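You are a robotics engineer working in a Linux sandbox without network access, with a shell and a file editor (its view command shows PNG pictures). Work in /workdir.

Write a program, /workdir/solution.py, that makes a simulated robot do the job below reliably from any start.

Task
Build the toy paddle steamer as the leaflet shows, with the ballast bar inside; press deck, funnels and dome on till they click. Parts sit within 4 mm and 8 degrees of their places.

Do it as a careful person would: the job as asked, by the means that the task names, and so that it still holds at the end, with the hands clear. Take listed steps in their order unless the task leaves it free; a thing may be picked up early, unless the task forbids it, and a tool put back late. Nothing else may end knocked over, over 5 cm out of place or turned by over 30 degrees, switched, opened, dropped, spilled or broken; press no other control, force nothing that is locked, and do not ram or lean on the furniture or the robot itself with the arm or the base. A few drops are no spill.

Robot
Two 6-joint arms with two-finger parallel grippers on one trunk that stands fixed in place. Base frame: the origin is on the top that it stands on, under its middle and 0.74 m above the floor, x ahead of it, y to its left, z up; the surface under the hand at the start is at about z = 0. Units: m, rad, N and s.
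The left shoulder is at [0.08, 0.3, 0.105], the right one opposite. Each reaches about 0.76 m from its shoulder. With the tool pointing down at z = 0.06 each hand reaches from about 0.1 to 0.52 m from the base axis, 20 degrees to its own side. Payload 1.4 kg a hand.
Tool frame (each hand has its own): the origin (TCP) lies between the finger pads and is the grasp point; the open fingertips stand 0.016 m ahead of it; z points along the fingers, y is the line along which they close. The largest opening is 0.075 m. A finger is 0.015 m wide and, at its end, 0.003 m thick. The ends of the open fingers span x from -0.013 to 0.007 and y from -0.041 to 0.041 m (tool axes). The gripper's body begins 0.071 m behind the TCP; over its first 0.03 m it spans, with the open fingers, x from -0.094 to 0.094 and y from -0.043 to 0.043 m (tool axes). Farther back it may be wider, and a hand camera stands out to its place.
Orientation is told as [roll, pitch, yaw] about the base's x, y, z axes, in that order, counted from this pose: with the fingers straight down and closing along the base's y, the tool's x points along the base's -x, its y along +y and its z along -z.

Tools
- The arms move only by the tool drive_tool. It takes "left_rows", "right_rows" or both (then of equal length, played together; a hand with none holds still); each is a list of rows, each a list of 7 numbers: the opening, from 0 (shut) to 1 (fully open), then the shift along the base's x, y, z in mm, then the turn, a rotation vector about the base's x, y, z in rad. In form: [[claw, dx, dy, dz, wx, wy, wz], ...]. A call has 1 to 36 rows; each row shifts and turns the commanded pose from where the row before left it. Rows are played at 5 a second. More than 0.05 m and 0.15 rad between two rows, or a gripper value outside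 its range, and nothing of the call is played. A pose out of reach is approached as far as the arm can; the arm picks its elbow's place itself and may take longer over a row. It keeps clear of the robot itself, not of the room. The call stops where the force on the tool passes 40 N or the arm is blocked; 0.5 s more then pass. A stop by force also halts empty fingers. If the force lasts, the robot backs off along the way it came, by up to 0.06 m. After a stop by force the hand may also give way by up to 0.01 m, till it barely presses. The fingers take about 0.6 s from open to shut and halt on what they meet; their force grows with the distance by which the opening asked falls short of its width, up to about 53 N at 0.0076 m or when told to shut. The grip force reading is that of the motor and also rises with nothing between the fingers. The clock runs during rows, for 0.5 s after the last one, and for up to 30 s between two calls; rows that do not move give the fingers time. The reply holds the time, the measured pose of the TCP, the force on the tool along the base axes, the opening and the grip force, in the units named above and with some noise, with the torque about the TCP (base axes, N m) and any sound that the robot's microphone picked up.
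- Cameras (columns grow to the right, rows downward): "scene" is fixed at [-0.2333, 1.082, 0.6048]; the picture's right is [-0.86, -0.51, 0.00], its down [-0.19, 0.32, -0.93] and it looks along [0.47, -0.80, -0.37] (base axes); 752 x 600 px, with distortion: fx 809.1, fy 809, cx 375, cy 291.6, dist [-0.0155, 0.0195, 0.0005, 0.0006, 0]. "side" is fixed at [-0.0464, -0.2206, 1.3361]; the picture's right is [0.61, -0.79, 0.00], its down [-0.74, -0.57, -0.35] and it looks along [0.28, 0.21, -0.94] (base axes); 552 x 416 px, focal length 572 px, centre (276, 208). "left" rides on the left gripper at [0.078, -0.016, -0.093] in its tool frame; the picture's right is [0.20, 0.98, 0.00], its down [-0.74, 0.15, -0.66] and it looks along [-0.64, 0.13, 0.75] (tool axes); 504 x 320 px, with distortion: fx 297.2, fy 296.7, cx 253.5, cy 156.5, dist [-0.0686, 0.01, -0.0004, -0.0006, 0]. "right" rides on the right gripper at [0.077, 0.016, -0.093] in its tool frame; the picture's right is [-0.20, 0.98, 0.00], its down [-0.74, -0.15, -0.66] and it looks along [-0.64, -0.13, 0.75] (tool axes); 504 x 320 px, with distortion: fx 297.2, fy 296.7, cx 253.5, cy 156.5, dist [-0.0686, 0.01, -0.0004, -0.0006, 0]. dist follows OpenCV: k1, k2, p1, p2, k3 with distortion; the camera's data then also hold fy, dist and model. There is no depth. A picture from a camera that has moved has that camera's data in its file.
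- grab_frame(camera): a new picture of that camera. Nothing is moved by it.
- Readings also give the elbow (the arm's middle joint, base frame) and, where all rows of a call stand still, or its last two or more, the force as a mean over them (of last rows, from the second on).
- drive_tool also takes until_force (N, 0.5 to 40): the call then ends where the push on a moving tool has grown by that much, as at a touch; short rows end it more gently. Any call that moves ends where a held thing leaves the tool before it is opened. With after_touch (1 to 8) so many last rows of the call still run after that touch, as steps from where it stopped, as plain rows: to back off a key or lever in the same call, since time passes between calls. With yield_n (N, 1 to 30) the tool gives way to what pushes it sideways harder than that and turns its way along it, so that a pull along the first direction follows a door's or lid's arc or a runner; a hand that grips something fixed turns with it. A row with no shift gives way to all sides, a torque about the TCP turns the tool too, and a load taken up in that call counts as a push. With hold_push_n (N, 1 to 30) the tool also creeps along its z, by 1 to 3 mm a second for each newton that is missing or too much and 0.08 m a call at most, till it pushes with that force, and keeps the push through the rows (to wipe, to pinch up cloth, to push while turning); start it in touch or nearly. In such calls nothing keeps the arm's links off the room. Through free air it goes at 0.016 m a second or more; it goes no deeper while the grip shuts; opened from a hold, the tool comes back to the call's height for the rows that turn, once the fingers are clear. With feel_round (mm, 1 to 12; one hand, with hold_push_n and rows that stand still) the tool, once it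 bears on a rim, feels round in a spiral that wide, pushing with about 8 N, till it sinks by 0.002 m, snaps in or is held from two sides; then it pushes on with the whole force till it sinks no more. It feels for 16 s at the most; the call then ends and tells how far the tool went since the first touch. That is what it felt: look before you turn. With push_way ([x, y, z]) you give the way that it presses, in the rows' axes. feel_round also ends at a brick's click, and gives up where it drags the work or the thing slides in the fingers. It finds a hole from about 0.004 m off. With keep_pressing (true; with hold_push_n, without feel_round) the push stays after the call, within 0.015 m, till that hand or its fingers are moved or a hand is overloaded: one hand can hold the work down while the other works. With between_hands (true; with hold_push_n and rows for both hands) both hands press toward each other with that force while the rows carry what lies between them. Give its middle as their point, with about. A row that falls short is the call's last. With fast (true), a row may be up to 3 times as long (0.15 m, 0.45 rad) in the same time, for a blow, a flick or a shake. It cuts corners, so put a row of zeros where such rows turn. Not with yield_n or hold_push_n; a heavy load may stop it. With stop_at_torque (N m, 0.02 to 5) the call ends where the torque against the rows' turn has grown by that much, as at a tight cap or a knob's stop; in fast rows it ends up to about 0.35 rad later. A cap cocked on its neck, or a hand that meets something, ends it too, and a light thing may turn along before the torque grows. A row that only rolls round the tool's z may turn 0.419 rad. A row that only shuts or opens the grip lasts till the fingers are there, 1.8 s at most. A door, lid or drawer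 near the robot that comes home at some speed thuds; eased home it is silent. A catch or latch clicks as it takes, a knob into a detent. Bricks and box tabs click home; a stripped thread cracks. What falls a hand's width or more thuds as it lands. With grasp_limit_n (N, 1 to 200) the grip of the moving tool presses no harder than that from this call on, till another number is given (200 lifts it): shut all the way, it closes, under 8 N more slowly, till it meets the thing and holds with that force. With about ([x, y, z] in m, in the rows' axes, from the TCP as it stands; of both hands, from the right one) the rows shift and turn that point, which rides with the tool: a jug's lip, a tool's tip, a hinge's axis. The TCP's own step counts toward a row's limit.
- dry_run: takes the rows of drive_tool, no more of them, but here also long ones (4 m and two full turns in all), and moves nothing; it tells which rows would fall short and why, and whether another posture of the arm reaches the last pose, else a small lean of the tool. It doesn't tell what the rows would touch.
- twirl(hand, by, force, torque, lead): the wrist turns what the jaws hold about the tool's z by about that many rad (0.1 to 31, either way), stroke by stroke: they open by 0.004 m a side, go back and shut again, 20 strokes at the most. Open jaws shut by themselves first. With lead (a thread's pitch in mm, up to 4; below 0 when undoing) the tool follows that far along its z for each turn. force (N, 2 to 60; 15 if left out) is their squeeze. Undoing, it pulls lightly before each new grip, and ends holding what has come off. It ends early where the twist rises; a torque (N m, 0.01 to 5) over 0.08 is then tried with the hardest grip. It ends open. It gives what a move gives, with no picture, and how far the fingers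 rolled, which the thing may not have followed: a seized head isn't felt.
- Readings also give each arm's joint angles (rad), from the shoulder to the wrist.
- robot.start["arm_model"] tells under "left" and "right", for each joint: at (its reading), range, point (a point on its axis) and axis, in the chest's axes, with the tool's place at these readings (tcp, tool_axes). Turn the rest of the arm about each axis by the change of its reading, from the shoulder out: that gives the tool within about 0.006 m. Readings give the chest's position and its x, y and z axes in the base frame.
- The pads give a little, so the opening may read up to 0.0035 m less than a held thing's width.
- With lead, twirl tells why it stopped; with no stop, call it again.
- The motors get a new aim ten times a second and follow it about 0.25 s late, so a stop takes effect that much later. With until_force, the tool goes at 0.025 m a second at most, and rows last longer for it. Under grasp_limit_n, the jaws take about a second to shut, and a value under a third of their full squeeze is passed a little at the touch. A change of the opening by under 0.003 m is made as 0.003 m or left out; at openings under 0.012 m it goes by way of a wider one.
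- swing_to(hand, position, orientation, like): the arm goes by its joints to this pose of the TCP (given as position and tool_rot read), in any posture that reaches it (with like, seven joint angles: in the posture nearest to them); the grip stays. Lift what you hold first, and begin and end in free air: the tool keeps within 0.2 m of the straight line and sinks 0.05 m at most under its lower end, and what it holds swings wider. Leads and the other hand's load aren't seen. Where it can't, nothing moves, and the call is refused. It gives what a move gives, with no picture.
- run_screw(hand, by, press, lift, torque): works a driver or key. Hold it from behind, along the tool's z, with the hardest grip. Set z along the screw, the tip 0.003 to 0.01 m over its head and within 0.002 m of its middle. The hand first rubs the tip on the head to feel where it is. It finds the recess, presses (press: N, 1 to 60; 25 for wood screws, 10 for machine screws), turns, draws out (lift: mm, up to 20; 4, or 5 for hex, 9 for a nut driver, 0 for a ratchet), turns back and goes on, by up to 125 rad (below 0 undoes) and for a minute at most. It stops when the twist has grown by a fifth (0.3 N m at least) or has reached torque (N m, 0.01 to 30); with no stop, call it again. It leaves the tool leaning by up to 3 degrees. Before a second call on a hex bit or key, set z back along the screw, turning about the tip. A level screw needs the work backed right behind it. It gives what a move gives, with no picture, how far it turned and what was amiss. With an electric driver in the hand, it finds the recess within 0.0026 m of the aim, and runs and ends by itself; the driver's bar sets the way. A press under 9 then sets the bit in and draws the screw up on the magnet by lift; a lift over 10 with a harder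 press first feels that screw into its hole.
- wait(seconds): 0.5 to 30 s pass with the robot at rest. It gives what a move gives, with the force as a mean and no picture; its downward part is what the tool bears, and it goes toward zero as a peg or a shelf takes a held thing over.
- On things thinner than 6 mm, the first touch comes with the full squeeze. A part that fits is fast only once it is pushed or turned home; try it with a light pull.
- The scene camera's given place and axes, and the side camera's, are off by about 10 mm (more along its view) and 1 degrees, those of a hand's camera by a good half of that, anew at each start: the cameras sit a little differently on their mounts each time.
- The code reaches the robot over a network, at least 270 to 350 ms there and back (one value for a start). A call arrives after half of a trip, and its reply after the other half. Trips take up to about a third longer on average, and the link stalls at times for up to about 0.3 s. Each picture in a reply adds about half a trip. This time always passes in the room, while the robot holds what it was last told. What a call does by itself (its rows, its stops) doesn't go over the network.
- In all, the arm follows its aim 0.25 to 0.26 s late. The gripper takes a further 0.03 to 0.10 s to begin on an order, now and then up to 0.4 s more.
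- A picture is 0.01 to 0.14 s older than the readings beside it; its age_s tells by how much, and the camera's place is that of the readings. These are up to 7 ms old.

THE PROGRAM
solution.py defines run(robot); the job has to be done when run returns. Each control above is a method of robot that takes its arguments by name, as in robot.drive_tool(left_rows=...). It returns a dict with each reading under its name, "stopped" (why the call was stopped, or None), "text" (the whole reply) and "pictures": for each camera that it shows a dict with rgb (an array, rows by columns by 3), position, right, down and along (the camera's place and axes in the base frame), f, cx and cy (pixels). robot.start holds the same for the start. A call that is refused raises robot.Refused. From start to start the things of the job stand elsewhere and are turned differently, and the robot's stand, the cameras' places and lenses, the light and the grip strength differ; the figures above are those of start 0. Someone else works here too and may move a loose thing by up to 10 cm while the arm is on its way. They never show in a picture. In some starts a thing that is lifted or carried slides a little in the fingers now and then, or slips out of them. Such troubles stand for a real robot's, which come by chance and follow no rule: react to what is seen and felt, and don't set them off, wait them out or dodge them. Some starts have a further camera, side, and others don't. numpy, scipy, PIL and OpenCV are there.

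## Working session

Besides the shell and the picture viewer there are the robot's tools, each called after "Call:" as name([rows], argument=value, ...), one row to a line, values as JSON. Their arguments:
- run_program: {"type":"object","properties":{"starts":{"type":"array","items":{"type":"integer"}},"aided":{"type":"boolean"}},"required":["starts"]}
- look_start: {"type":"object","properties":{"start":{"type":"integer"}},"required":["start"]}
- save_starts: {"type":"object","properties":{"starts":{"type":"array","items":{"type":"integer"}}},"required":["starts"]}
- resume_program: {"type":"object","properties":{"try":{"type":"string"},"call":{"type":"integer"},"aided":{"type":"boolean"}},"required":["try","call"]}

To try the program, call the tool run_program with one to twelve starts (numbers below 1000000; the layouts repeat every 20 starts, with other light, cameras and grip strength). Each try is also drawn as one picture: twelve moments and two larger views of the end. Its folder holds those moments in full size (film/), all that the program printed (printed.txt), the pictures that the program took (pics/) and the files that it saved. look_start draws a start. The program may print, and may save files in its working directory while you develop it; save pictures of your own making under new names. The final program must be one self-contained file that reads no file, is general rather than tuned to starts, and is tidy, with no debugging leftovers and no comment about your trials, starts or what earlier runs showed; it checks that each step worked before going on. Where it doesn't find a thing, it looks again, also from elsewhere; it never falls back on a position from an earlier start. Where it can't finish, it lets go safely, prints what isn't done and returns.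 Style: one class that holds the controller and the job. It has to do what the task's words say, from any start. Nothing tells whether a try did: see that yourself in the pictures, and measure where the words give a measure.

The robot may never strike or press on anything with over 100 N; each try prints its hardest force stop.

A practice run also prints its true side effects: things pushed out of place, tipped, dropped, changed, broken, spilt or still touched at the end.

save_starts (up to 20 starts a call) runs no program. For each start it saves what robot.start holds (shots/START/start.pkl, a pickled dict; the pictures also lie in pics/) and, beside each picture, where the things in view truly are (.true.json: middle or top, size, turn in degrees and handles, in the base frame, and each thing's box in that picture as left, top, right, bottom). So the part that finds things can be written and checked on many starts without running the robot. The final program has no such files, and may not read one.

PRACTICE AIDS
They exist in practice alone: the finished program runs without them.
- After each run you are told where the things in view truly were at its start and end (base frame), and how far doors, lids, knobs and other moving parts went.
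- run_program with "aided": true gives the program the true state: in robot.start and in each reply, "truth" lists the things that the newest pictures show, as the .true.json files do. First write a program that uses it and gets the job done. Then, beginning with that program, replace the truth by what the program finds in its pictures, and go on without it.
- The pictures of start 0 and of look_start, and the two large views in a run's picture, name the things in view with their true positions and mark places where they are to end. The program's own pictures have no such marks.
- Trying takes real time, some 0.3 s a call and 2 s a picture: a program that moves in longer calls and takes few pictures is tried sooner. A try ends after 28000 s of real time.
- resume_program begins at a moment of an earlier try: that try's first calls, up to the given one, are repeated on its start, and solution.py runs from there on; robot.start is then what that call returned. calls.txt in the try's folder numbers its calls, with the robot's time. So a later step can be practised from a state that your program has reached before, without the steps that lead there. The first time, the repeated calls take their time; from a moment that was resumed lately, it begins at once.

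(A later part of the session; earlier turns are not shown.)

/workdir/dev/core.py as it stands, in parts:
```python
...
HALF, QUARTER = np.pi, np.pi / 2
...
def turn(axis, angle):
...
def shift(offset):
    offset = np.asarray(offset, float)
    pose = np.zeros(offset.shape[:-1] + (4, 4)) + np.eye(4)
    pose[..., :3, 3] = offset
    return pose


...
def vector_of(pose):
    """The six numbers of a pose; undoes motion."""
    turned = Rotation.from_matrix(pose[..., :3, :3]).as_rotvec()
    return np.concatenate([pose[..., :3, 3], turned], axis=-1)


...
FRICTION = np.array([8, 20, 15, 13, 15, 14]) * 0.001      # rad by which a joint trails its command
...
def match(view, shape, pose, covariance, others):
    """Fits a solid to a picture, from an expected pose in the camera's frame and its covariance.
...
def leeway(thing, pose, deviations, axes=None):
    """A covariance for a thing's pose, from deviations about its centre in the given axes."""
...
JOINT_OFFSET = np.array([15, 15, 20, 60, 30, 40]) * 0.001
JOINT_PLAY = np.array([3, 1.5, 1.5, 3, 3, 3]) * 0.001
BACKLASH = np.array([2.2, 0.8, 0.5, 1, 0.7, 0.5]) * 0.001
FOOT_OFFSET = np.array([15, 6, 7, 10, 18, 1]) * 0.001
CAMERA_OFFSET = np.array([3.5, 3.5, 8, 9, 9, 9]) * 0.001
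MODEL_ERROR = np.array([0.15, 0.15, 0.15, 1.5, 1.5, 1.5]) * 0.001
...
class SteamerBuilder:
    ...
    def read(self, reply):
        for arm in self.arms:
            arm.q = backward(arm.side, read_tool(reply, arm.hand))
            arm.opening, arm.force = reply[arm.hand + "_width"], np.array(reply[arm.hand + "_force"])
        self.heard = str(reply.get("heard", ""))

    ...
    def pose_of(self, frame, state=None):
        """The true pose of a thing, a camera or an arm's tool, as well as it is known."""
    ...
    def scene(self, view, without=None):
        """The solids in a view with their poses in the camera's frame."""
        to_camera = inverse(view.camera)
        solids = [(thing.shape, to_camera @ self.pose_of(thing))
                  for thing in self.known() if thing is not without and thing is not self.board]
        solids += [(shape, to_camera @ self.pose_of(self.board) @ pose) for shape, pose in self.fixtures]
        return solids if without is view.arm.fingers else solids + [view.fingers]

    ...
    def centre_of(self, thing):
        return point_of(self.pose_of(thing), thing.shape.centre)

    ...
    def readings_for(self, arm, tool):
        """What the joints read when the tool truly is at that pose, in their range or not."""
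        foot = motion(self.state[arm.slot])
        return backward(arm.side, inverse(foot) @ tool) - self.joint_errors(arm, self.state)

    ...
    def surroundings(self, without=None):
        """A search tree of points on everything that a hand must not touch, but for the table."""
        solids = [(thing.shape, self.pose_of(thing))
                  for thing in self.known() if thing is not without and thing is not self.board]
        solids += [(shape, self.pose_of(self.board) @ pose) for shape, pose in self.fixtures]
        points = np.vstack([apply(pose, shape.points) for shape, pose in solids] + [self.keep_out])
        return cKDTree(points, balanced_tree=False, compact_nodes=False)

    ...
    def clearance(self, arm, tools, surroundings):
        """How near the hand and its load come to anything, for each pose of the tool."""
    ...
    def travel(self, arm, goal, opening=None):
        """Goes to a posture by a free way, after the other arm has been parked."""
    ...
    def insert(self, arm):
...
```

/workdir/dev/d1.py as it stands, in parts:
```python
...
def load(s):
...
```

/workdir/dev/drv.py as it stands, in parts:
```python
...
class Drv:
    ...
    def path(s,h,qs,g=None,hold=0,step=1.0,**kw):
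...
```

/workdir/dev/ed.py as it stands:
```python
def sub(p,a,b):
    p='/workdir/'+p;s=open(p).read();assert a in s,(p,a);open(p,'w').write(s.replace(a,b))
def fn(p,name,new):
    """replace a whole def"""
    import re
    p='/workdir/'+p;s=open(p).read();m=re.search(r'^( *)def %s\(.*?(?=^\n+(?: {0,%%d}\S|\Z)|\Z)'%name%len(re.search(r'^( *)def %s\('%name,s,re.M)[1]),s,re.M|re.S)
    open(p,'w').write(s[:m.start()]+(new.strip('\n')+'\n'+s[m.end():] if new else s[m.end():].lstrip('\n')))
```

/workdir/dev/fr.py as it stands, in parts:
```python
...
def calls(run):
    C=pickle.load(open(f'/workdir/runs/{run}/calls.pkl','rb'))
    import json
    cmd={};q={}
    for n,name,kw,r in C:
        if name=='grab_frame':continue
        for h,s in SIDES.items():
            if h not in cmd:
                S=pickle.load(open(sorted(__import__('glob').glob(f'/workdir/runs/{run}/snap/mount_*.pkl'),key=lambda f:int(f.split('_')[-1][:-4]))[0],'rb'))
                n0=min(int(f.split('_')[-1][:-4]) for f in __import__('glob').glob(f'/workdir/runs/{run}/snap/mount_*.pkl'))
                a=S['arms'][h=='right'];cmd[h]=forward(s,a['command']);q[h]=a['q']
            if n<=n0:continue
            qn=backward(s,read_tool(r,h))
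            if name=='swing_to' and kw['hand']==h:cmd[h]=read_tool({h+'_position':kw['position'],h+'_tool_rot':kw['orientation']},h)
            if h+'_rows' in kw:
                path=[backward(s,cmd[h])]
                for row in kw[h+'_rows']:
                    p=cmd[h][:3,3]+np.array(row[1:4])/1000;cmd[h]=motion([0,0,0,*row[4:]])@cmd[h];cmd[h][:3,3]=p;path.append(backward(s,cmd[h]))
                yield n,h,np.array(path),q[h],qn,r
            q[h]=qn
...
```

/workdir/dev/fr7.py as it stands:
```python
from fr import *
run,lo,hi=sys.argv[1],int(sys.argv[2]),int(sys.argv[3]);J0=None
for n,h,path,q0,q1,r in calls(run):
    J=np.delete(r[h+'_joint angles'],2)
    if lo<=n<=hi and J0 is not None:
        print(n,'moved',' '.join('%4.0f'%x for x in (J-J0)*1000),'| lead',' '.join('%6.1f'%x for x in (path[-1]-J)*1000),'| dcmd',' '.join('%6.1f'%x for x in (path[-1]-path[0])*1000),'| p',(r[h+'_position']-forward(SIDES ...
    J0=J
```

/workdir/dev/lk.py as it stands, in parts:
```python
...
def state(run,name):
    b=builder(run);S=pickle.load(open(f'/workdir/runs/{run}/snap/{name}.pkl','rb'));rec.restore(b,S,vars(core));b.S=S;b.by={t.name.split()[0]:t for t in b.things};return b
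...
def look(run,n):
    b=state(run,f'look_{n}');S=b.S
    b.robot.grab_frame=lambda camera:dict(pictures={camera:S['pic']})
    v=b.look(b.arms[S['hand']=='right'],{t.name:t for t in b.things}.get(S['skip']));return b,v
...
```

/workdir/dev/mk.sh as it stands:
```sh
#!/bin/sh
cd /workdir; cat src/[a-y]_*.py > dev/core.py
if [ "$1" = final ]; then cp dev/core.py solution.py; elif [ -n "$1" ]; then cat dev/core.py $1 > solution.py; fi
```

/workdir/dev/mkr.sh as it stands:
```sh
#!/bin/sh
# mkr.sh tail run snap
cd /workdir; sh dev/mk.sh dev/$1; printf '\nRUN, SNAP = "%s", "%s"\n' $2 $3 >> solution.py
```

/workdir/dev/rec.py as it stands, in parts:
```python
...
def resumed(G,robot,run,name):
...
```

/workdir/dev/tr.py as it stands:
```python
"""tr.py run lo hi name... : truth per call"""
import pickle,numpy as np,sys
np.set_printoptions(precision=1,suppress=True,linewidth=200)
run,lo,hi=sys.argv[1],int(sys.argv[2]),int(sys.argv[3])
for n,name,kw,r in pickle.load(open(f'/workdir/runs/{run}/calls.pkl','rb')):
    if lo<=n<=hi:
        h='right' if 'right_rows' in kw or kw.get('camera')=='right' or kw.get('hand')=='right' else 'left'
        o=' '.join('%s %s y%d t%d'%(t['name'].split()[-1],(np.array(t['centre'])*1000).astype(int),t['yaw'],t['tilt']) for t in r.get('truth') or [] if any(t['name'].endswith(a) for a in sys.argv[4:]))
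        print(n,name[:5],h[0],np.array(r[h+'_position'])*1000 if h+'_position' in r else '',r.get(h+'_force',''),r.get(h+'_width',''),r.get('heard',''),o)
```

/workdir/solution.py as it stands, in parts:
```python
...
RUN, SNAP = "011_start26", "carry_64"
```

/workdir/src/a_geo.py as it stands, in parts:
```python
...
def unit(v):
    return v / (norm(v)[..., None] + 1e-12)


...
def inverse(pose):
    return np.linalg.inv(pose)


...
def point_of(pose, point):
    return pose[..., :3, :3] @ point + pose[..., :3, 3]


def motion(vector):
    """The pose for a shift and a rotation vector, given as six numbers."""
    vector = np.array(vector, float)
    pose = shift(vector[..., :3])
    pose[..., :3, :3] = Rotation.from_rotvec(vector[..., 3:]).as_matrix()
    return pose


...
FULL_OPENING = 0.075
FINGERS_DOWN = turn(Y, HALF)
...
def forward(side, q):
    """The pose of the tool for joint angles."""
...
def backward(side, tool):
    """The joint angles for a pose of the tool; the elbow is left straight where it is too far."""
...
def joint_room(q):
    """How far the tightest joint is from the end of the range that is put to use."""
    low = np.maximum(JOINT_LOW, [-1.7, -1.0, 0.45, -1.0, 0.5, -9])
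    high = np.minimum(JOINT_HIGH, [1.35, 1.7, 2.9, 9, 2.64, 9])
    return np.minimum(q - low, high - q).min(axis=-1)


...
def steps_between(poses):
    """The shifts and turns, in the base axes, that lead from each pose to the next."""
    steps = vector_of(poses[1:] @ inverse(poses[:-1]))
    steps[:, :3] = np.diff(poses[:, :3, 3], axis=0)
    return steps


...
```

```bash
cd /workdir; grep -v ' drive\|line_up' runs/013*/log.txt | cut -c1-200 | sed 's/funnel[^ ]* //g' | head -60
```

```text
> carry left hull #64 t=0
look left #67 hull:0.72/3/417 bar:0.85/2/72 | inhand [-0.3  0.   0.2] [ 4.  -7.  10.9] off [ -2.7 -13.3  22.6] 172
look left #72 hull:0.85/7/336 bar:0.86/3/71 | inhand [-0.4  0.1  0.3] [ 8.6 -9.  10.2] off [ 2.7  1.9 15.8] 200
 glide left #75 miss [ 2.1  1.8  4.3 -0.5 -1.4  1.4] F[ 3.7 -7.4  8.5] w19.6
lower left #75x3 True off [-1.1 -6.3  0.3] truth [294. -14.  23.] y-90 t0 hull [294. -19.  37.] y-90 t0
glide left #76 miss [ 0.1 -2.9 -2.5 -8.6 -4.6 -3.2] F[-2.5  1.4 -5.1] w19.6
> carry left hull #76 t=219
look left #78 hull:0.85/7/274 bar:0.85/4/74 | inhand [-0.4 -0.   0. ] [  4.8 -38.    7.4] off [-0.4 -0.8 23.2] 181
look left #81 hull:0.85/2/333 bar:0.86/4/73 | inhand [-0.4 -0.   0.1] [  8.8 -36.8   8.1] off [ 1.5  2.4 14.9] 196
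look left #83 hull:0.87/4/348 bar:0.86/4/73 | inhand [-0.4 -0.   0.1] [  7.9 -36.8   7.5] off [ 2.9  1.5 15.6] 201
 glide left #86 miss [ 2.1  1.3  5.   0.3 -0.4  1.4] F[ 4.  -6.4  8.3] w19.6
lower left #86x3 True off [-0.5 -8.3  1. ] truth [292. -14.  23.] y-89 t0 hull [292. -19.  37.] y-89 t0
glide left #87 miss [ 1.4 -1.7 -7.5 -8.4 -3.6 -0. ] F[ 5.7 -9.4  0.1] w19.6
> carry left hull #87 t=244
look left #89 hull:0.84/20/277 bar:0.86/3/70 | inhand [-0.6 -0.1 -0.4] [  1.7 -30.9  -0.7] off [ 0.6 -0.3 24. ] 187
look left #93 hull:0.84/6/282 bar:0.86/2/71 | inhand [-0.6 -0.1 -0.2] [  6.  -29.6  -0.6] off [ 2.8  2.2 15.6] 195
lower left #96x3 False off [ 1.  -9.8  9.1] truth [292. -15.  30.] y-89 t1 hull [291. -19.  37.] y-89 t0
glide left #97 miss [  4.    0.5  -3.9 -33.3 -18.5   2.5] F[ 5.2 -6.9 -0.3] w19.6
> carry left hull #97 t=269
look left #99 hull:0.82/12/298 bar:0.86/2/72 | inhand [-0.5 -0.  -0.4] [  1.9 -30.9  -1.9] off [ 3.2  0.7 27.2] 199
look left #101 hull:0.85/6/286 bar:0.85/8/74 | inhand [-0.2  0.  -0.1] [  4.2 -66.3   3.5] off [ 2.3  2.5 17.7] 224
lower left #105x4 False off [ 0.6 -7.9  8.1] truth [294. -14.  30.] y-90 t1 hull [292. -19.  37.] y-89 t0
glide left #106 miss [  3.6   0.1  -4.  -34.3 -19.7  -2.5] F[ 5.2 -6.9 -1.4] w19.6
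> carry left hull #106 t=291
look left #108 hull:0.86/2/284 bar:0.87/3/72 | inhand [-0.5 -0.  -0.4] [  2.8 -33.   -0.1] off [ 1.6 -0.2 25.2] 187
look left #110 hull:0.85/3/287 bar:0.86/8/74 | inhand [-0.2  0.  -0.1] [  5.2 -68.2   4.8] off [ 3.   2.2 17.6] 219
 glide left #113 miss [ 2.6  1.2  4.5 -2.8 -1.   3.2] F[ 5.2 -8.1  8.6] w19.6
lower left #113x3 True off [-2.  -8.4  0.6] truth [291. -12.  23.] y-89 t1 hull [290. -18.  37.] y-89 t0
glide left #114 miss [  1.5  -0.8  -5.2 -17.9 -10.3   0.6] F[ 4.4 -7.3 -1.2] w19.6
> carry left hull #114 t=311
look left #116 hull:0.84/7/284 bar:0.85/3/73 | inhand [-0.5 -0.  -0.5] [  2.6 -39.2  -1.1] off [ 1.4  1.3 21.8] 192
look left #118 hull:0.86/5/329 bar:0.85/3/74 | inhand [-0.5 -0.1 -0.4] [  6.2 -38.5  -0.4] off [ 2.5  2.  17.2] 202
 glide left #121 miss [ 2.1  0.6  4.8 -3.3 -1.6  0.6] F[ 4.6 -8.1  9.1] w19.6
lower left #121x3 True off [ 0.5 -7.   0.8] truth [291. -14.  23.] y-89 t1 hull [290. -19.  37.] y-89 t0
glide left #122 miss [  1.8  -1.3  -5.7 -12.9  -8.1  -1. ] F[ 6.5 -8.5  0.3] w19.6
> carry left hull #122 t=332
look left #124 hull:0.85/5/275 bar:0.84/3/74 | inhand [-0.5 -0.  -0.4] [  2.4 -33.4   0.2] off [ 1.2 -0.3 21.6] 182
look left #126 hull:0.83/4/285 bar:0.84/3/73 | inhand [-0.5 -0.  -0.4] [  5.5 -32.4   0.9] off [ 2.2  2.5 16.9] 202
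 glide left #129 miss [ 2.   0.8  4.5 -0.4 -1.1  0.7] F[ 4.1 -8.9  9.1] w19.6
lower left #129x3 True off [ 0.2 -6.4  0.5] truth [291. -14.  23.] y-89 t1 hull [290. -19.  37.] y-89 t0
glide left #130 miss [ 0.5 -1.3 -3.1 -3.2 -2.4 -2.3] F[ 2.9 -6.  -1.4] w19.6
> carry left hull #130 t=352
look left #132 hull:0.81/7/281 bar:0.86/2/72 | inhand [-0.5 -0.  -0.4] [  2.9 -22.8  -0.4] off [ 1.5 -0.5 23.4] 179
look left #134 hull:0.83/6/285 bar:0.85/6/73 | inhand [-0.1  0.1 -0.1] [  4.5 -57.    5.3] off [ 2.1  2.6 17.4] 216
look left #136 hull:0.84/2/334 bar:0.84/2/73 | inhand [-0.4 -0.  -0.3] [  8.  -20.7  -0.2] off [ 3.1  2.1 17. ] 186
look left #141 hull:0.85/9/334 bar:0.85/6/73 | inhand [-0.1  0.  -0.1] [  5.7 -56.6   4.1] off [ 3.2  1.  17.7] 225
look left #146 hull:0.86/6/329 bar:0.85/6/74 | inhand [-0.1  0.  -0. ] [  7.5 -56.1   5.8] off [ 1.6  3.7 16.7] 203
look left #150 hull:0.85/2/345 bar:0.85/6/73 | inhand [-0.1  0.  -0. ] [  5.7 -56.1   5.7] off [ 2.8  3.  17.6] 205
 glide left #153 miss [ 1.3  0.6  5.7 -0.8 -1.  -0.1] F[ 0.6 -1.   3.7] w19.6
lower left #153x3 True off [-1.5 -6.8  1.7] truth [291. -13.  24.] y-88 t2 hull [291. -19.  37.] y-89 t0
glide left #154 miss [  2.7  -1.1  -0.  -41.  -24.2  -1.4] F[ 5.8 -8.8 -1.3] w19.6
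```

```bash
cd /workdir/dev && export OMP_NUM_THREADS=1 && head -12 ../runs/013*/log.txt | cut -c1-200; python3 - <<'E'
from ed import *
s=open('fr.py').read()
s=s.replace("snap/mount_*.pkl","snap/[mcp]*_*.pkl");open('fr.py','w').write(s)
E
python3 fr7.py 013_start26 65 97; python3 tr.py 013_start26 65 97 bar
```

```text
> carry left hull #64 t=0
look left #67 hull:0.72/3/417 bar:0.85/2/72 funnel:0.80/1/27 funnel:0.88/7/23 | inhand [-0.3  0.   0.2] [ 4.  -7.  10.9] off [ -2.7 -13.3  22.6] 172
line_up left #71x4 miss [-0.2 -0.2 -1.7  1.3 -0.4 -3.9]
look left #72 hull:0.85/7/336 bar:0.86/3/71 funnel:0.97/0/13 funnel:0.95/0/10 | inhand [-0.4  0.1  0.3] [ 8.6 -9.  10.2] off [ 2.7  1.9 15.8] 200
 drive left #74x2 [298.3 -19.9  36.3] F[-7.8  7.6 -0.8] w19.6
 glide left #75 miss [ 2.1  1.8  4.3 -0.5 -1.4  1.4] F[ 3.7 -7.4  8.5] w19.6
lower left #75x3 True off [-1.1 -6.3  0.3] truth [294. -14.  23.] y-90 t0 hull [294. -19.  37.] y-90 t0
glide left #76 miss [ 0.1 -2.9 -2.5 -8.6 -4.6 -3.2] F[-2.5  1.4 -5.1] w19.6
> carry left hull #76 t=219
look left #78 hull:0.85/7/274 bar:0.85/4/74 funnel:0.92/1/15 funnel:0.95/6/17 | inhand [-0.4 -0.   0. ] [  4.8 -38.    7.4] off [-0.4 -0.8 23.2] 181
line_up left #80x2 miss [-0.1  0.5 -1.8  3.2  2.7  7. ]
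look left #81 hull:0.85/2/333 bar:0.86/4/73 funnel:0.88/2/19 | inhand [-0.4 -0.   0.1] [  8.8 -36.8   8.1] off [ 1.5  2.4 14.9] 196
66 moved   49    9  159 -178   10 -160 | lead    2.9   12.5    8.3  -12.4   16.5  -15.3 | dcmd   45.5    7.4  189.9 -177.9    7.3 -145.2 | p [ 0.1 -0.   0.2]
68 moved  -19   29   -9  -44    0   -5 | lead  -10.2   14.5  -17.7  -12.5   19.1  -10.4 | dcmd  -32.1   30.9  -35.0  -44.1    2.6   -0.0 | p [ 0.2 -0.2  0. ]
69 moved   -6   -2    0   -7   -4    0 | lead   -5.2  -24.8  -19.4   -4.6   25.3  -10.4 | dcmd   -1.0  -41.2   -1.6    0.9    2.2   -0.0 | p [-0.1  0.4 -0.4]
70 moved    6   -1   -2    9   11    0 | lead    5.7  -26.3  -19.4    9.1   17.8  -10.5 | dcmd   16.9   -2.6   -2.0   22.7    3.5   -0.1 | p [0.2 0.6 0.1]
71 moved    0   -2    2   -9   -2    0 | lead    5.7  -23.8  -23.6   -6.3   19.7  -10.5 | dcmd   -0.0    0.6   -2.3  -24.4   -0.0   -0.0 | p [ 0.1  0.6 -0.3]
73 moved  -32  202 -277  278 -110  -37 | lead  -12.9   30.4  -22.6   -5.0   -0.4  -15.4 | dcmd  -50.6  256.2 -276.0  279.3 -130.1  -41.9 | p [-0.3  0.1  0.2]
74 moved    0    0    0    0    0   -2 | lead  -12.9   30.4  -22.6   -5.0   -0.4  -13.4 | dcmd    0.0    0.0    0.0    0.0   -0.0    0.0 | p [-0.3  0.1  0.2]
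75 moved   -3   -3   12  -12    0   -3 | lead   -4.0   20.4   24.2  -20.2   -0.4  -10.0 | dcmd    5.9  -13.1   58.8  -27.2   -0.0    0.4 | p [0.4 0.3 0. ]
76 moved    1   -2  -63   61   -1    0 | lead   -5.0  -23.5  -29.5   22.5    0.6  -10.0 | dcmd   -0.0  -45.9 -116.7  103.7    0.0   -0.0 | p [-0.1  0.1 -0.2]
77 moved   30 -181  274 -252  101   38 | lead    3.7    5.4   10.8  -14.3   19.1    7.8 | dcmd   38.7 -152.1  314.3 -288.7  119.5   55.8 | p [-0.1  0.   0.1]
79 moved    7   12   16  -29   22   19 | lead    9.7   15.3   10.2  -12.8   23.8   13.6 | dcmd   13.1   21.9   15.4  -27.5   26.7   24.8 | p [-0.2 -0.3  0.2]
80 moved    2    2   -2   -4    4    5 | lead    8.3   13.3  -24.4  -10.9   22.2    8.6 | dcmd    0.6    0.0  -36.6   -2.2    2.3   -0.1 | p [0.5 0.1 0.3]
82 moved    3   -4    5   -5    3   -1 | lead    9.7  -26.9    9.7  -10.1   22.9    9.7 | dcmd    4.4  -44.2   39.1   -4.1    3.7    0.1 | p [ 0.1 -0.2  0.1]
84 moved  -29  197 -274  272 -111  -37 | lead  -13.3   32.1  -26.6   -0.4    1.4  -15.5 | dcmd  -52.0  256.0 -310.3  281.6 -132.5  -62.2 | p [-0.   0.6  0. ]
85 moved    0    6  -10   11   -2    0 | lead  -15.0   29.7  -21.6   -9.4    3.4  -17.3 | dcmd   -1.7    3.6   -5.0    2.0   -0.0   -1.7 | p [0.3 0.2 0.1]
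86 moved   -4    1    5   -5    0   -3 | lead   -4.3   16.3   29.0  -30.0    3.4  -10.7 | dcmd    6.7  -12.4   55.6  -25.6   -0.0    3.5 | p [0.5 0.1 0.1]
87 moved   -2   -1  -46   43    0   -2 | lead   -2.4  -44.5   13.2   16.1    3.4   -8.9 | dcmd   -0.1  -61.9  -61.7   89.1    0.0   -0.1 | p [-0.3 -0.1 -0.3]
88 moved   28 -217  309 -286   87   24 | lead    1.5    6.3    8.6  -11.9   20.5    9.6 | dcmd   32.0 -166.2  304.4 -314.0  104.0   42.5 | p [ 0.3  0.2 -0.3]
90 moved    4   16    9  -23   14   12 | lead    9.0   10.0   18.5  -22.8   23.9   13.3 | dcmd   11.4   19.7   18.8  -33.9   17.4   15.7 | p [ 0.1  0.2 -0.2]
91 moved    0   -4   16  -17    0    0 | lead    8.5  -27.5    5.8  -11.8   22.6   13.2 | dcmd   -0.5  -41.5    3.4   -6.0   -1.3   -0.1 | p [ 0.1 -0.4 -0.1]
92 moved    0    2  -12    9    4    6 | lead    8.5  -31.3  -20.3    7.9   18.6    7.2 | dcmd    0.0   -1.8  -38.2   28.7    0.0   -0.1 | p [-0.1 -0.1 -0.2]
94 moved  -32  187 -276  279 -117  -42 | lead  -12.1   36.4  -23.6   -8.5    6.3  -12.9 | dcmd  -52.6  254.7 -279.3  262.6 -129.4  -62.0 | p [-0.  -0.8  0.4]
95 moved    2   10  -21   17    0    2 | lead  -13.9   40.0   -2.5  -25.6    6.3  -14.7 | dcmd    0.2   13.6    0.1   -0.1   -0.0    0.2 | p [-0.   0.1 -0.1]
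96 moved    0    7  -11   11    0    1 | lead  -13.9   46.5    8.7  -36.7    6.2  -15.7 | dcmd    0.0   13.6    0.2   -0.1   -0.0    0.0 | p [-0.2 -0.3  0. ]
97 moved   -7  -35   -5    8   -4   -8 | lead    0.6  -39.7    8.2   15.1   10.3   -6.3 | dcmd    7.5 -121.2   -5.6   59.8    0.0    1.4 | p [-0.3  0.1  0. ]
65 drive l [302.6  24.4 104. ] [-4.4, 7.2, -4.7] 0.0196  bar [286   2  89] y-78 t9
66 drive l [298.3  11.7  61.2] [1.5, -0.9, 0.8] 0.0196  bar [281 -11  48] y-90 t10
67 grab_ l     bar [281 -11  47] y-90 t10
68 drive l [310.4   6.6  51.2] [-4.0, 3.4, -1.6] 0.0196  bar [292 -16  38] y-90 t11
69 drive l [312.3   6.8  51.1] [-2.1, 0.6, -4.8] 0.0196  bar [294 -16  39] y-90 t11
70 drive l [311.5   7.8  53.2] [-0.4, 1.6, -4.3] 0.0196  bar [295 -14  40] y-89 t11
71 drive l [312.1   6.2  52.7] [1.3, -0.6, -2.9] 0.0196  bar [296 -16  40] y-89 t12
72 grab_ l     bar [296 -16  40] y-89 t12
73 drive l [305.6   6.7  45. ] [-7.2, 7.7, -1.2] 0.0196  bar [294 -14  24] y-90 t2
74 drive l [305.7   6.7  45. ] [-7.8, 7.6, -0.8] 0.0196  bar [294 -14  24] y-90 t2
75 drive l [307.3   7.7  42.9] [3.7, -7.4, 8.5] 0.0196  bar [294 -14  23] y-90 t0
76 drive l [307.2   6.   59.1] [-2.5, 1.4, -5.1] 0.0196  bar [296 -16  38] y-90 t0
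77 drive l [309.7   9.   61. ] [1.0, -0.9, -0.3] 0.0196  bar [293 -13  47] y-90 t11
78 grab_ l     bar [293 -13  47] y-90 t11
79 drive l [310.7   7.3  53.3] [1.1, 0.9, 1.1] 0.0196  bar [294 -15  39] y-89 t11
80 drive l [311.9   6.4  53.1] [-2.4, 7.0, -3.0] 0.0196  bar [295 -15  39] y-89 t12
81 grab_ l     bar [295 -15  39] y-89 t12
82 drive l [311.1   5.6  53.3] [2.6, -4.7, -1.8] 0.0196  bar [294 -17  40] y-89 t12
83 grab_ l     bar [294 -17  40] y-89 t12
84 drive l [304.    6.6  45.9] [-7.6, 7.8, -0.2] 0.0196  bar [292 -14  24] y-89 t2
85 drive l [303.8   6.4  46.3] [-8.4, 8.4, -0.9] 0.0196  bar [292 -14  24] y-89 t2
86 drive l [305.2   7.3  44.7] [4.0, -6.4, 8.3] 0.0196  bar [292 -14  23] y-89 t0
87 drive l [305.8   6.6  56. ] [5.7, -9.4, 0.1] 0.0196  bar [294 -17  34] y-89 t0
88 drive l [308.8   8.2  61.4] [1.0, -2.0, 1.3] 0.0196  bar [292 -14  48] y-90 t12
89 grab_ l     bar [292 -14  48] y-90 t12
90 drive l [310.1   6.5  53.6] [0.3, 0.9, 1.0] 0.0196  bar [294 -16  40] y-89 t12
91 drive l [310.    6.   51.1] [4.9, -5.9, 0.1] 0.0196  bar [293 -16  38] y-90 t13
92 drive l [310.6   5.9  53.4] [-1.1, 2.6, -5.0] 0.0196  bar [294 -16  40] y-89 t13
93 grab_ l     bar [294 -16  40] y-89 t13
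94 drive l [303.6   6.   51.1] [-7.7, 7.2, -0.1] 0.0196  bar [292 -15  30] y-89 t1
95 drive l [303.3   5.9  52. ] [-6.4, 6.4, 3.2] 0.0196  bar [292 -15  30] y-89 t1
96 drive l [302.9   5.7  52.4] [-8.6, 7.0, 5.1] 0.0196  bar [292 -15  30] y-89 t1
97 drive l [305.2   6.7  66.4] [5.2, -6.9, -0.3] 0.0196  bar [293 -16  45] y-89 t2
```

```bash
cd /workdir/dev && export OMP_NUM_THREADS=1 && cat > fr8.py <<'E'
from lk import *
np.set_printoptions(precision=1,suppress=True,linewidth=200)
b=state('011_start26','look_153');st=b.state.copy();H=b.pose_of(b.hull);arm=b.arms[0];print('offset',st[arm.offset]*1000,'play',st[arm.play]*1000,'foot',st[arm.slot]*1000,'cam',st[arm.camera.slot]*1000)
for run,n in [('011_start26',n) for n in (18,20,22,56,58,67,73,77,153)]+[('013_start26',n) for n in (67,72,78)]:
    try:b,v=look(run,n);arm=v.arm
    except FileNotFoundError:continue
    T=inverse(v.camera)@b.pose_of(b.hull);f=match(v,b.hull.shape,T,leeway(b.hull,H,np.array([1,1,1,10,10,10])*.001),b.scene(v,b.hull))
    tool=H@inverse(f.pose)@inverse(arm.camera.local@motion(st[arm.camera.slot]))
    q=backward(arm.side,inverse(motion(st[arm.slot]))@tool)-st[arm.offset]
    pred=motion(st[arm.slot])@forward(arm.side,arm.q+st[arm.offset])
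    print(n,'%.2f'%f.share,' '.join('%6.1f'%x for x in (q-arm.q)*1000),'| q',' '.join('%5.2f'%x for x in arm.q),'| lead',' '.join('%4.0f'%x for x in (arm.command-arm.q)*1000),'| tool',' '.join('%5.1f'%x for x in steps_between(np.array([pred,tool]))[0]*1000))
E
python3 fr8.py
```

```text
offset [   0.7   -4.7  -21.6 -118.2  -17.2   52.7] play [ 1.   0.1  0.4  3.6 -3.8  1.3] foot [-17.6   2.5  -9.6   7.1   0.3  -0. ] cam [ -1.3  -4.4 -11.8   6.1  13.6  -1.2]
18 0.86   -7.4   20.4  -34.0   26.7    3.7    0.6 | q  0.14 -0.43  1.94  1.16  0.84  1.73 | lead   11   -6   16  -22  -18   18 | tool   3.7   1.7   3.7   4.6  12.8  10.0
20 0.82  -35.2   11.5    9.0  -31.9  -13.7  -20.4 | q  1.18 -0.70  2.52  0.61  1.76  0.92 | lead    7   -7   15  -18   10  -14 | tool   8.7  -0.6  -1.7  -4.8  -9.2  11.6
22 0.64   -6.9   -1.9   -1.8    9.1   -3.8  -10.4 | q  0.26 -0.32  2.37  0.76  0.90 -1.80 | lead   -5    9  -22   19  -14  -15 | tool  -0.2   1.5   0.6  -0.0  -1.3  -2.0
56 0.88   -8.2   16.1  -26.7    2.3   -1.4    1.1 | q  0.27  0.55  1.29  1.45  1.59  1.78 | lead    9   20  -20   15    9   14 | tool   6.6   1.6   0.6  -3.5  -7.7   9.3
58 0.97   -0.2    5.6  -16.0   12.1   -1.0    2.6 | q  0.22  0.49  1.50  1.31  1.58  1.85 | lead   -4  -23   13  -15  -11   15 | tool   1.3  -0.4   1.9  -0.5   1.9   2.8
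67 0.89    0.3  -11.2   16.2   -4.0   -7.2   -1.8 | q  0.96  0.71  1.15  1.43  1.60 -0.70 | lead    7  -14    5   -2   11   -6 | tool  -2.4   1.3   0.5  -3.3   6.4  -2.1
73 0.91    3.3   -2.9    7.0   -3.8    0.8    1.1 | q  0.95  0.75  1.12  1.42  1.60 -0.68 | lead   -8  -35  -19   14   14    7 | tool  -1.4  -0.2  -0.5   0.7  -0.4  -2.1
77 0.89    0.5   -3.9    6.7   -1.7   -0.2    3.1 | q  0.95  0.73  1.14  1.41  1.60 -0.68 | lead    7  -34  -25   19   14    9 | tool  -0.9   0.7  -0.0   0.8   0.8   2.6
153 0.90    1.3   -1.8    0.7    7.6   -2.7    3.5 | q  0.95  0.73  1.14  1.40  1.61 -0.68 | lead    7  -37    5    1   16   11 | tool  -2.1   1.0   0.7   3.7   6.0   2.2
67 0.71    8.4  -16.7   21.2   -3.8    3.6   10.9 | q  1.00  0.54  1.40  1.20  1.69 -0.65 | lead    3   14    7  -11   16  -14 | tool  -4.9   1.7   1.2   0.7  -1.9   2.8
72 0.85    8.0  -19.2   23.3   -2.3    6.7    9.1 | q  0.98  0.57  1.39  1.15  1.69 -0.65 | lead    6  -24  -24   -5   20  -10 | tool  -4.8   2.6   1.9   3.4  -3.7   2.1
78 0.86    6.4  -16.3   18.2   -0.5    2.7    2.1 | q  0.98  0.58  1.34  1.22  1.68 -0.66 | lead    3    6   11  -14   20    8 | tool  -4.0   1.9   2.0   2.3  -1.2  -4.0
```

```bash
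cd /workdir/dev && export OMP_NUM_THREADS=1 && cat > cal0.py <<'E'
from lk import *
D={}
for run in sys.argv[1:]:
    N=sorted(int(f.split('_')[-1][:-4]) for f in glob.glob(f'../runs/{run}/snap/look_*'))
    for n in N[:60]:
        b=state(run,f'look_{n}')
        if b.hull.local is None:continue
        b,v=look(run,n);arm=v.arm
        t=[t for t in b.S['truth'] or [] if t['name']=='toy hull']
        if not b.hull.seen or b.hull.fit.length<80 or not t:continue
        T=inverse(v.camera)@b.pose_of(b.hull);f=match(v,b.hull.shape,T,leeway(b.hull,b.pose_of(b.hull),np.array([1.5,1.5,1.5,10,10,10])*.001),b.scene(v,b.hull))
        D.setdefault((int(run.split('start')[1]),arm.side),[]).append(dict(n=n,run=run,q=arm.q,lead=arm.command-arm.q,pose=f.pose,info=f.information,share=f.share,mount=arm.camera.local,hull=t[0]['centre'],load=arm.load is not None))
pickle.dump(D,open('/tmp/cal.pkl','wb'));print({k:len(v) for k,v in D.items()})
E
time python3 cal0.py 011_start26 013_start26 011_start23 011_start0; cat > cal1.py <<'E'
from core import *
import pickle
from scipy.optimize import least_squares
np.set_printoptions(precision=1,suppress=True,linewidth=220)
D=pickle.load(open('/tmp/cal.pkl','rb'))
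def fk(side,q,L):
    return (shift([0.06, 0.3 * side, 0.105]) @ turn(Z, -side * q[0]) @ shift([0.02+L[0], L[1], 0])
            @ turn(Y, q[1]) @ shift([0, 0, 0.264+L[2]]) @ turn(Y, q[2]) @ shift([-0.06, 0, 0.245+L[3]])
            @ turn(Y, q[3]) @ shift([0, 0, 0.0748+L[4]]) @ turn(X, -side * (q[4] - QUARTER))
            @ turn(Z, -side * q[5]) @ shift([0.044, 0, 0.1655]))
SD=dict(foot=FOOT_OFFSET,off=JOINT_OFFSET*1.5,cam=CAMERA_OFFSET*1.3,bl=BACKLASH,L=np.full(5,.005),sc=np.full(6,.02),g=np.full(4,.03),h1=np.full(12,.01),h2=np.full(12,.005))
def fit(key,use,show=False):
    side=key[1];V=[v for v in D[key] if v['hull']==D[key][0]['hull']];H=shift(np.array(V[0]['hull'])+[0,.00535,-.028])@turn(Z,-QUARTER)
    sizes=[len(SD[u]) for u in use]
    def unpack(x):
        P={k:0*s for k,s in SD.items()}
        for u,p in zip(use,np.split(x,np.cumsum(sizes))):P[u]=p*SD[u]
        return P
    def pred(P,v,dq=0):
        q=v['q'];a=np.cumsum(q[1:4])
        g=P['g']*[np.sin(a[0])*.6+np.sin(a[1])*.4,np.sin(a[1]-.24),np.sin(a[2]),np.cos(q[4])*np.cos(a[2])]
        qq=q+dq+P['off']-np.clip(v['lead']/FRICTION,-1,1)*(BACKLASH+P['bl'])+P['sc']*(q-[.3,.2,1.5,1.3,1.57,0])+np.r_[0,g,0]+P['h1'][:6]*np.sin(q)+P['h1'][6:]*np.cos(q)+P['h2'][:6]*np.sin(2*q)+P['h2'][6:]*np.cos(2*q)
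        return inverse(motion(P['foot'])@fk(side,qq,P['L'])@v['mount']@motion(P['cam']))@H
    P0=unpack(np.zeros(sum(sizes)));W=[]
    for v in V:
        T=pred(P0,v);J=np.array([vector_of(inverse(T)@pred(P0,v,d*1e-5))/1e-5 for d in np.eye(6)]).T
        C=inverse(v['info']+1e2*np.eye(6))+J@J.T*.001**2+np.diag(MODEL_ERROR**2);W.append(np.linalg.cholesky(inverse(C)).T)
    def res(x):
        P=unpack(x);return np.concatenate([w@vector_of(inverse(pred(P,v))@v['pose']) for v,w in zip(V,W)]+[x])
    r=least_squares(res,np.zeros(sum(sizes)));P=unpack(r.x)
    if show:
        for u in use:print('   ',u,P[u]*1000)
        print('   ',' '.join('%d:%.0f'%(v['n'],(e**2).sum()) for v,e in zip(V,r.fun[:6*len(V)].reshape(-1,6))))
    return 2*r.cost,6*len(V)
if __name__=='__main__':
  B=['foot','off','cam','bl']
  for key in D:
    if len(D[key])>8:
        print(key,fit(key,B,1),[(e,round(fit(key,B+[e])[0])) for e in ('L','sc','g','h1','h2')])
E
time python3 cal1.py
```

```text
{(26, 1): 43, (26, -1): 7, (23, 1): 18, (23, -1): 6, (0, 1): 12, (0, -1): 6}
    foot [-29.6   3.5  -3.1  -1.3  -0.6   0.1]
    off [  -8.5    4.1  -11.4 -123.9   -7.5   64.7]
    cam [ -2.4  -6.2 -11.2   0.1   6.9   6. ]
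    bl [-0.8 -1.2  0.2  3.8 -1.3  0.6]
    18:12 20:115 22:29 36:22 38:21 56:20 67:11 73:5 77:3 86:3 92:6 98:5 104:20 109:5 113:7 119:7 122:40 130:10 132:19 138:13 147:6 153:6 67:63 72:97
(26, 1) (np.float64(577.6770420621684), 144) [('L', 510), ('sc', 453), ('g', 516), ('h1', 403), ('h2', 360)]
    foot [ -6.    3.7  -2.3   2.4 -12.4   0. ]
    off [-14.5  15.5  -3.8 -24.5 -39.7  35.3]
    cam [  0.9  -0.8 -12.  -11.7   3.6   0.5]
    bl [ 0.9  0.2 -0.1  0.1 -0.   0. ]
    18:2 20:3 22:2 36:1 38:3 69:1
(23, 1) (np.float64(17.658684364970618), 36) [('L', 16), ('sc', 14), ('g', 16), ('h1', 12), ('h2', 11)]
    foot [ 16.4   0.2  -9.3   0.1 -20.3  -0. ]
    off [ -1.5  16.3 -10.   69.5 -15.  -27.6]
    cam [-0.7  4.5 20.7 -5.   7.   7.7]
    bl [ 1.6  0.2  0.  -1.   0.2 -0.2]
    18:6 20:4 22:6 34:3 36:3 38:2 40:3 54:3 56:7 58:7 61:9 69:13
(0, 1) (np.float64(78.66949061653085), 72) [('L', 60), ('sc', 63), ('g', 59), ('h1', 59), ('h2', 58)]
real	0m27.311s
user	0m27.153s
sys	0m0.440s

real	0m10.953s
user	0m10.867s
sys	0m0.052s
```

```bash
cd /workdir/dev && cat > tail_cal.py <<'E'


def run(robot):
    import sys, pickle
    sys.path.insert(0, '/workdir/dev')
    import rec
    JOINT_PLAY[:] *= 3
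    b, go = rec.resumed(globals(), robot, RUN, SNAP)
    def test(b):
        rng = np.random.default_rng(1); S = b.surroundings()
        for arm in b.arms:
            n = 0
            while n < (40 if arm.side > 0 else 16):
                target = b.centre_of(b.hull) + [0, rng.uniform(-0.05, 0.1) * arm.side, 0]
                heading = np.arctan2(target[1] - 0.3 * arm.side, target[0] - 0.06)
                aim = point_of(arm.camera.local, rng.uniform(0.17, 0.3) * unit(np.array([0, -0.15, 1])))
                tool = shift(target) @ turn(Z, heading) @ turn(Y, -rng.uniform(-.2, .9)) @ turn(X, rng.uniform(-.5, .5)) @ turn(Z, rng.uniform(-1.9, 1.9)) @ FINGERS_DOWN @ shift(-aim)
                q = b.readings_for(arm, tool)
                if joint_room(q) < 0.04 or b.clearance(arm, tool, S) < 0.03: continue
                b.travel(arm, q, FULL_OPENING); b.look(arm); n += 1
    go(test)
E
sh mkr.sh tail_cal.py 011_start26 mount_52
```

```text
(no output)
```

Call:
resume_program(try="011_start26", call=52, aided=true)

```text
start 26: the program ran to its end; ended at 400 s after 113 calls; force stops 0; side effects: none; picture: runs/014_start26/film.png
truly, at the start (base frame, m): ballast bar middle [0.423, 0.18, 0.017], turned 98.0 degrees; paddle wheel middle [0.22, 0.179, 0.036], turned -90.0 degrees; toy cabin middle [0.148, 0.295, 0.02], turned 99.0 degrees; cabin roof middle [0.415, -0.22, 0.03], turned -90.0 degrees; toy wheelhouse middle [0.434, -0.403, 0.023], turned -104.0 degrees; toy lifebuoy middle [0.179, -0.354, 0.014], turned -147.0 degrees; toy barrel middle [0.176, 0.066, 0.022], turned -75.0 degrees; toy mast middle [0.225, -0.21, 0.049], turned -90.0 degrees; toy deck middle [0.332, 0.279, 0.04], turned 112.0 degrees; toy funnel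 middle [0.369, 0.073, 0.02], turned 53.0 degrees; toy funnel middle [0.364, -0.104, 0.02], turned -97.0 degrees; wheelhouse dome middle [0.322, -0.376, 0.018], turned 167.0 degrees; yellow t-shirt middle [0.274, 0.514, 0.032], its own corners (two of the hem, then the upper outer ends) [[0.185, 0.506, 0.002], [0.259, 0.519, 0.001], [0.318, 0.416, 0.001], [0.215, 0.59, 0.001]], the middle of its top edge [0.361, 0.491, 0.002], 22% lying open; toy hull middle [0.295, -0.019, 0.037], turned -90.0 degrees; brown work board middle [0.502, -0.14, -0.087], turned -90.0 degrees; grey work board middle [0.315, -0.02, 0.02], turned -90.0 degrees
truly, at the end (base frame, m): ballast bar middle [0.423, 0.18, 0.017], turned 98.0 degrees; paddle wheel middle [0.22, 0.179, 0.036], turned -90.0 degrees; toy cabin middle [0.148, 0.295, 0.02], turned 99.0 degrees; cabin roof middle [0.415, -0.22, 0.03], turned -90.0 degrees; toy wheelhouse middle [0.434, -0.403, 0.023], turned -104.0 degrees; toy lifebuoy middle [0.179, -0.354, 0.014], turned -147.0 degrees; toy barrel middle [0.176, 0.066, 0.022], turned -75.0 degrees; toy mast middle [0.225, -0.21, 0.049], turned -90.0 degrees; toy deck middle [0.332, 0.279, 0.04], turned 112.0 degrees; toy funnel middle [0.369, 0.073, 0.02], turned 53.0 degrees; toy funnel middle [0.364, -0.104, 0.02], turned -97.0 degrees; wheelhouse dome middle [0.322, -0.376, 0.018], turned 167.0 degrees; toy hull middle [0.295, -0.019, 0.037], turned -90.0 degrees; grey work board middle [0.315, -0.02, 0.02], turned -90.0 degrees; yellow t-shirt middle [0.274, 0.514, 0.032], its own corners (two of the hem, then the upper outer ends) [[0.185, 0.506, 0.002], [0.259, 0.519, 0.001], [0.318, 0.416, 0.001], [0.215, 0.59, 0.001]], the middle of its top edge [0.361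, 0.491, 0.002], 22% lying open; paddle steamer leaflet middle [0.565, -0.02, 0.133], turned -90.0 degrees
calls 165 real 231 cpu 15 sim 399.5
```

```bash
cd /workdir/dev; export OMP_NUM_THREADS=1; python3 cal0.py 011_start26 013_start26 014_start26; python3 cal1.py
```

```text
{(26, 1): 83, (26, -1): 23}
    foot [-33.5   5.8  -6.5   9.8  -6.2   0.1]
    off [ -11.3   -1.3   -9.1 -132.   -17.9   59.6]
    cam [  0.3  -4.4 -12.4   0.8   3.5   0.1]
    bl [ 0.2 -0.2  0.7  1.7 -0.9 -0.1]
    18:13 20:395 22:142 36:5 38:11 56:289 67:9 73:46 77:18 86:14 92:30 98:35 104:66 109:15 113:69 119:4 122:94 130:8 132:97 138:79 147:23 153:7 67:17 72:31 54:23 56:21 58:35 60:12 62:12 64:35 66:46 68:35 70:12 72:31 74:15 76:28 78:44 80:20 82:38 84:14 86:16 88:9 90:10 92:18 94:16 96:16 98:38 100:22 102:7 104:15 106:14 108:25 110:36 112:36 114:26 116:28 118:25 120:8 122:29 124:16 126:10 128:11 130:55 132:32
(26, 1) (np.float64(2477.146335900584), 384) [('L', 2061), ('sc', 2067), ('g', 2122), ('h1', 1758), ('h2', 1692)]
    foot [-1.7  0.8 -2.9 -1.7 -1.9 -0. ]
    off [ -4.9  -2.9   4.5  -9.5 -13.  -19.1]
    cam [ 1.8 -5.1 -1.2 -2.1 -1.  -4.1]
    bl [ 1.2  0.1  0.3 -0.3  0.4  0.2]
    25:9 27:4 29:1 45:0 47:4 49:6 51:3 135:6 137:12 139:4 141:2 143:3 145:13 147:5 149:3 151:3 153:15 155:3 157:6 159:1 161:2 163:9 165:6
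(26, -1) (np.float64(124.55298381357227), 138) [('L', 105), ('sc', 105), ('g', 104), ('h1', 96), ('h2', 98)]
```

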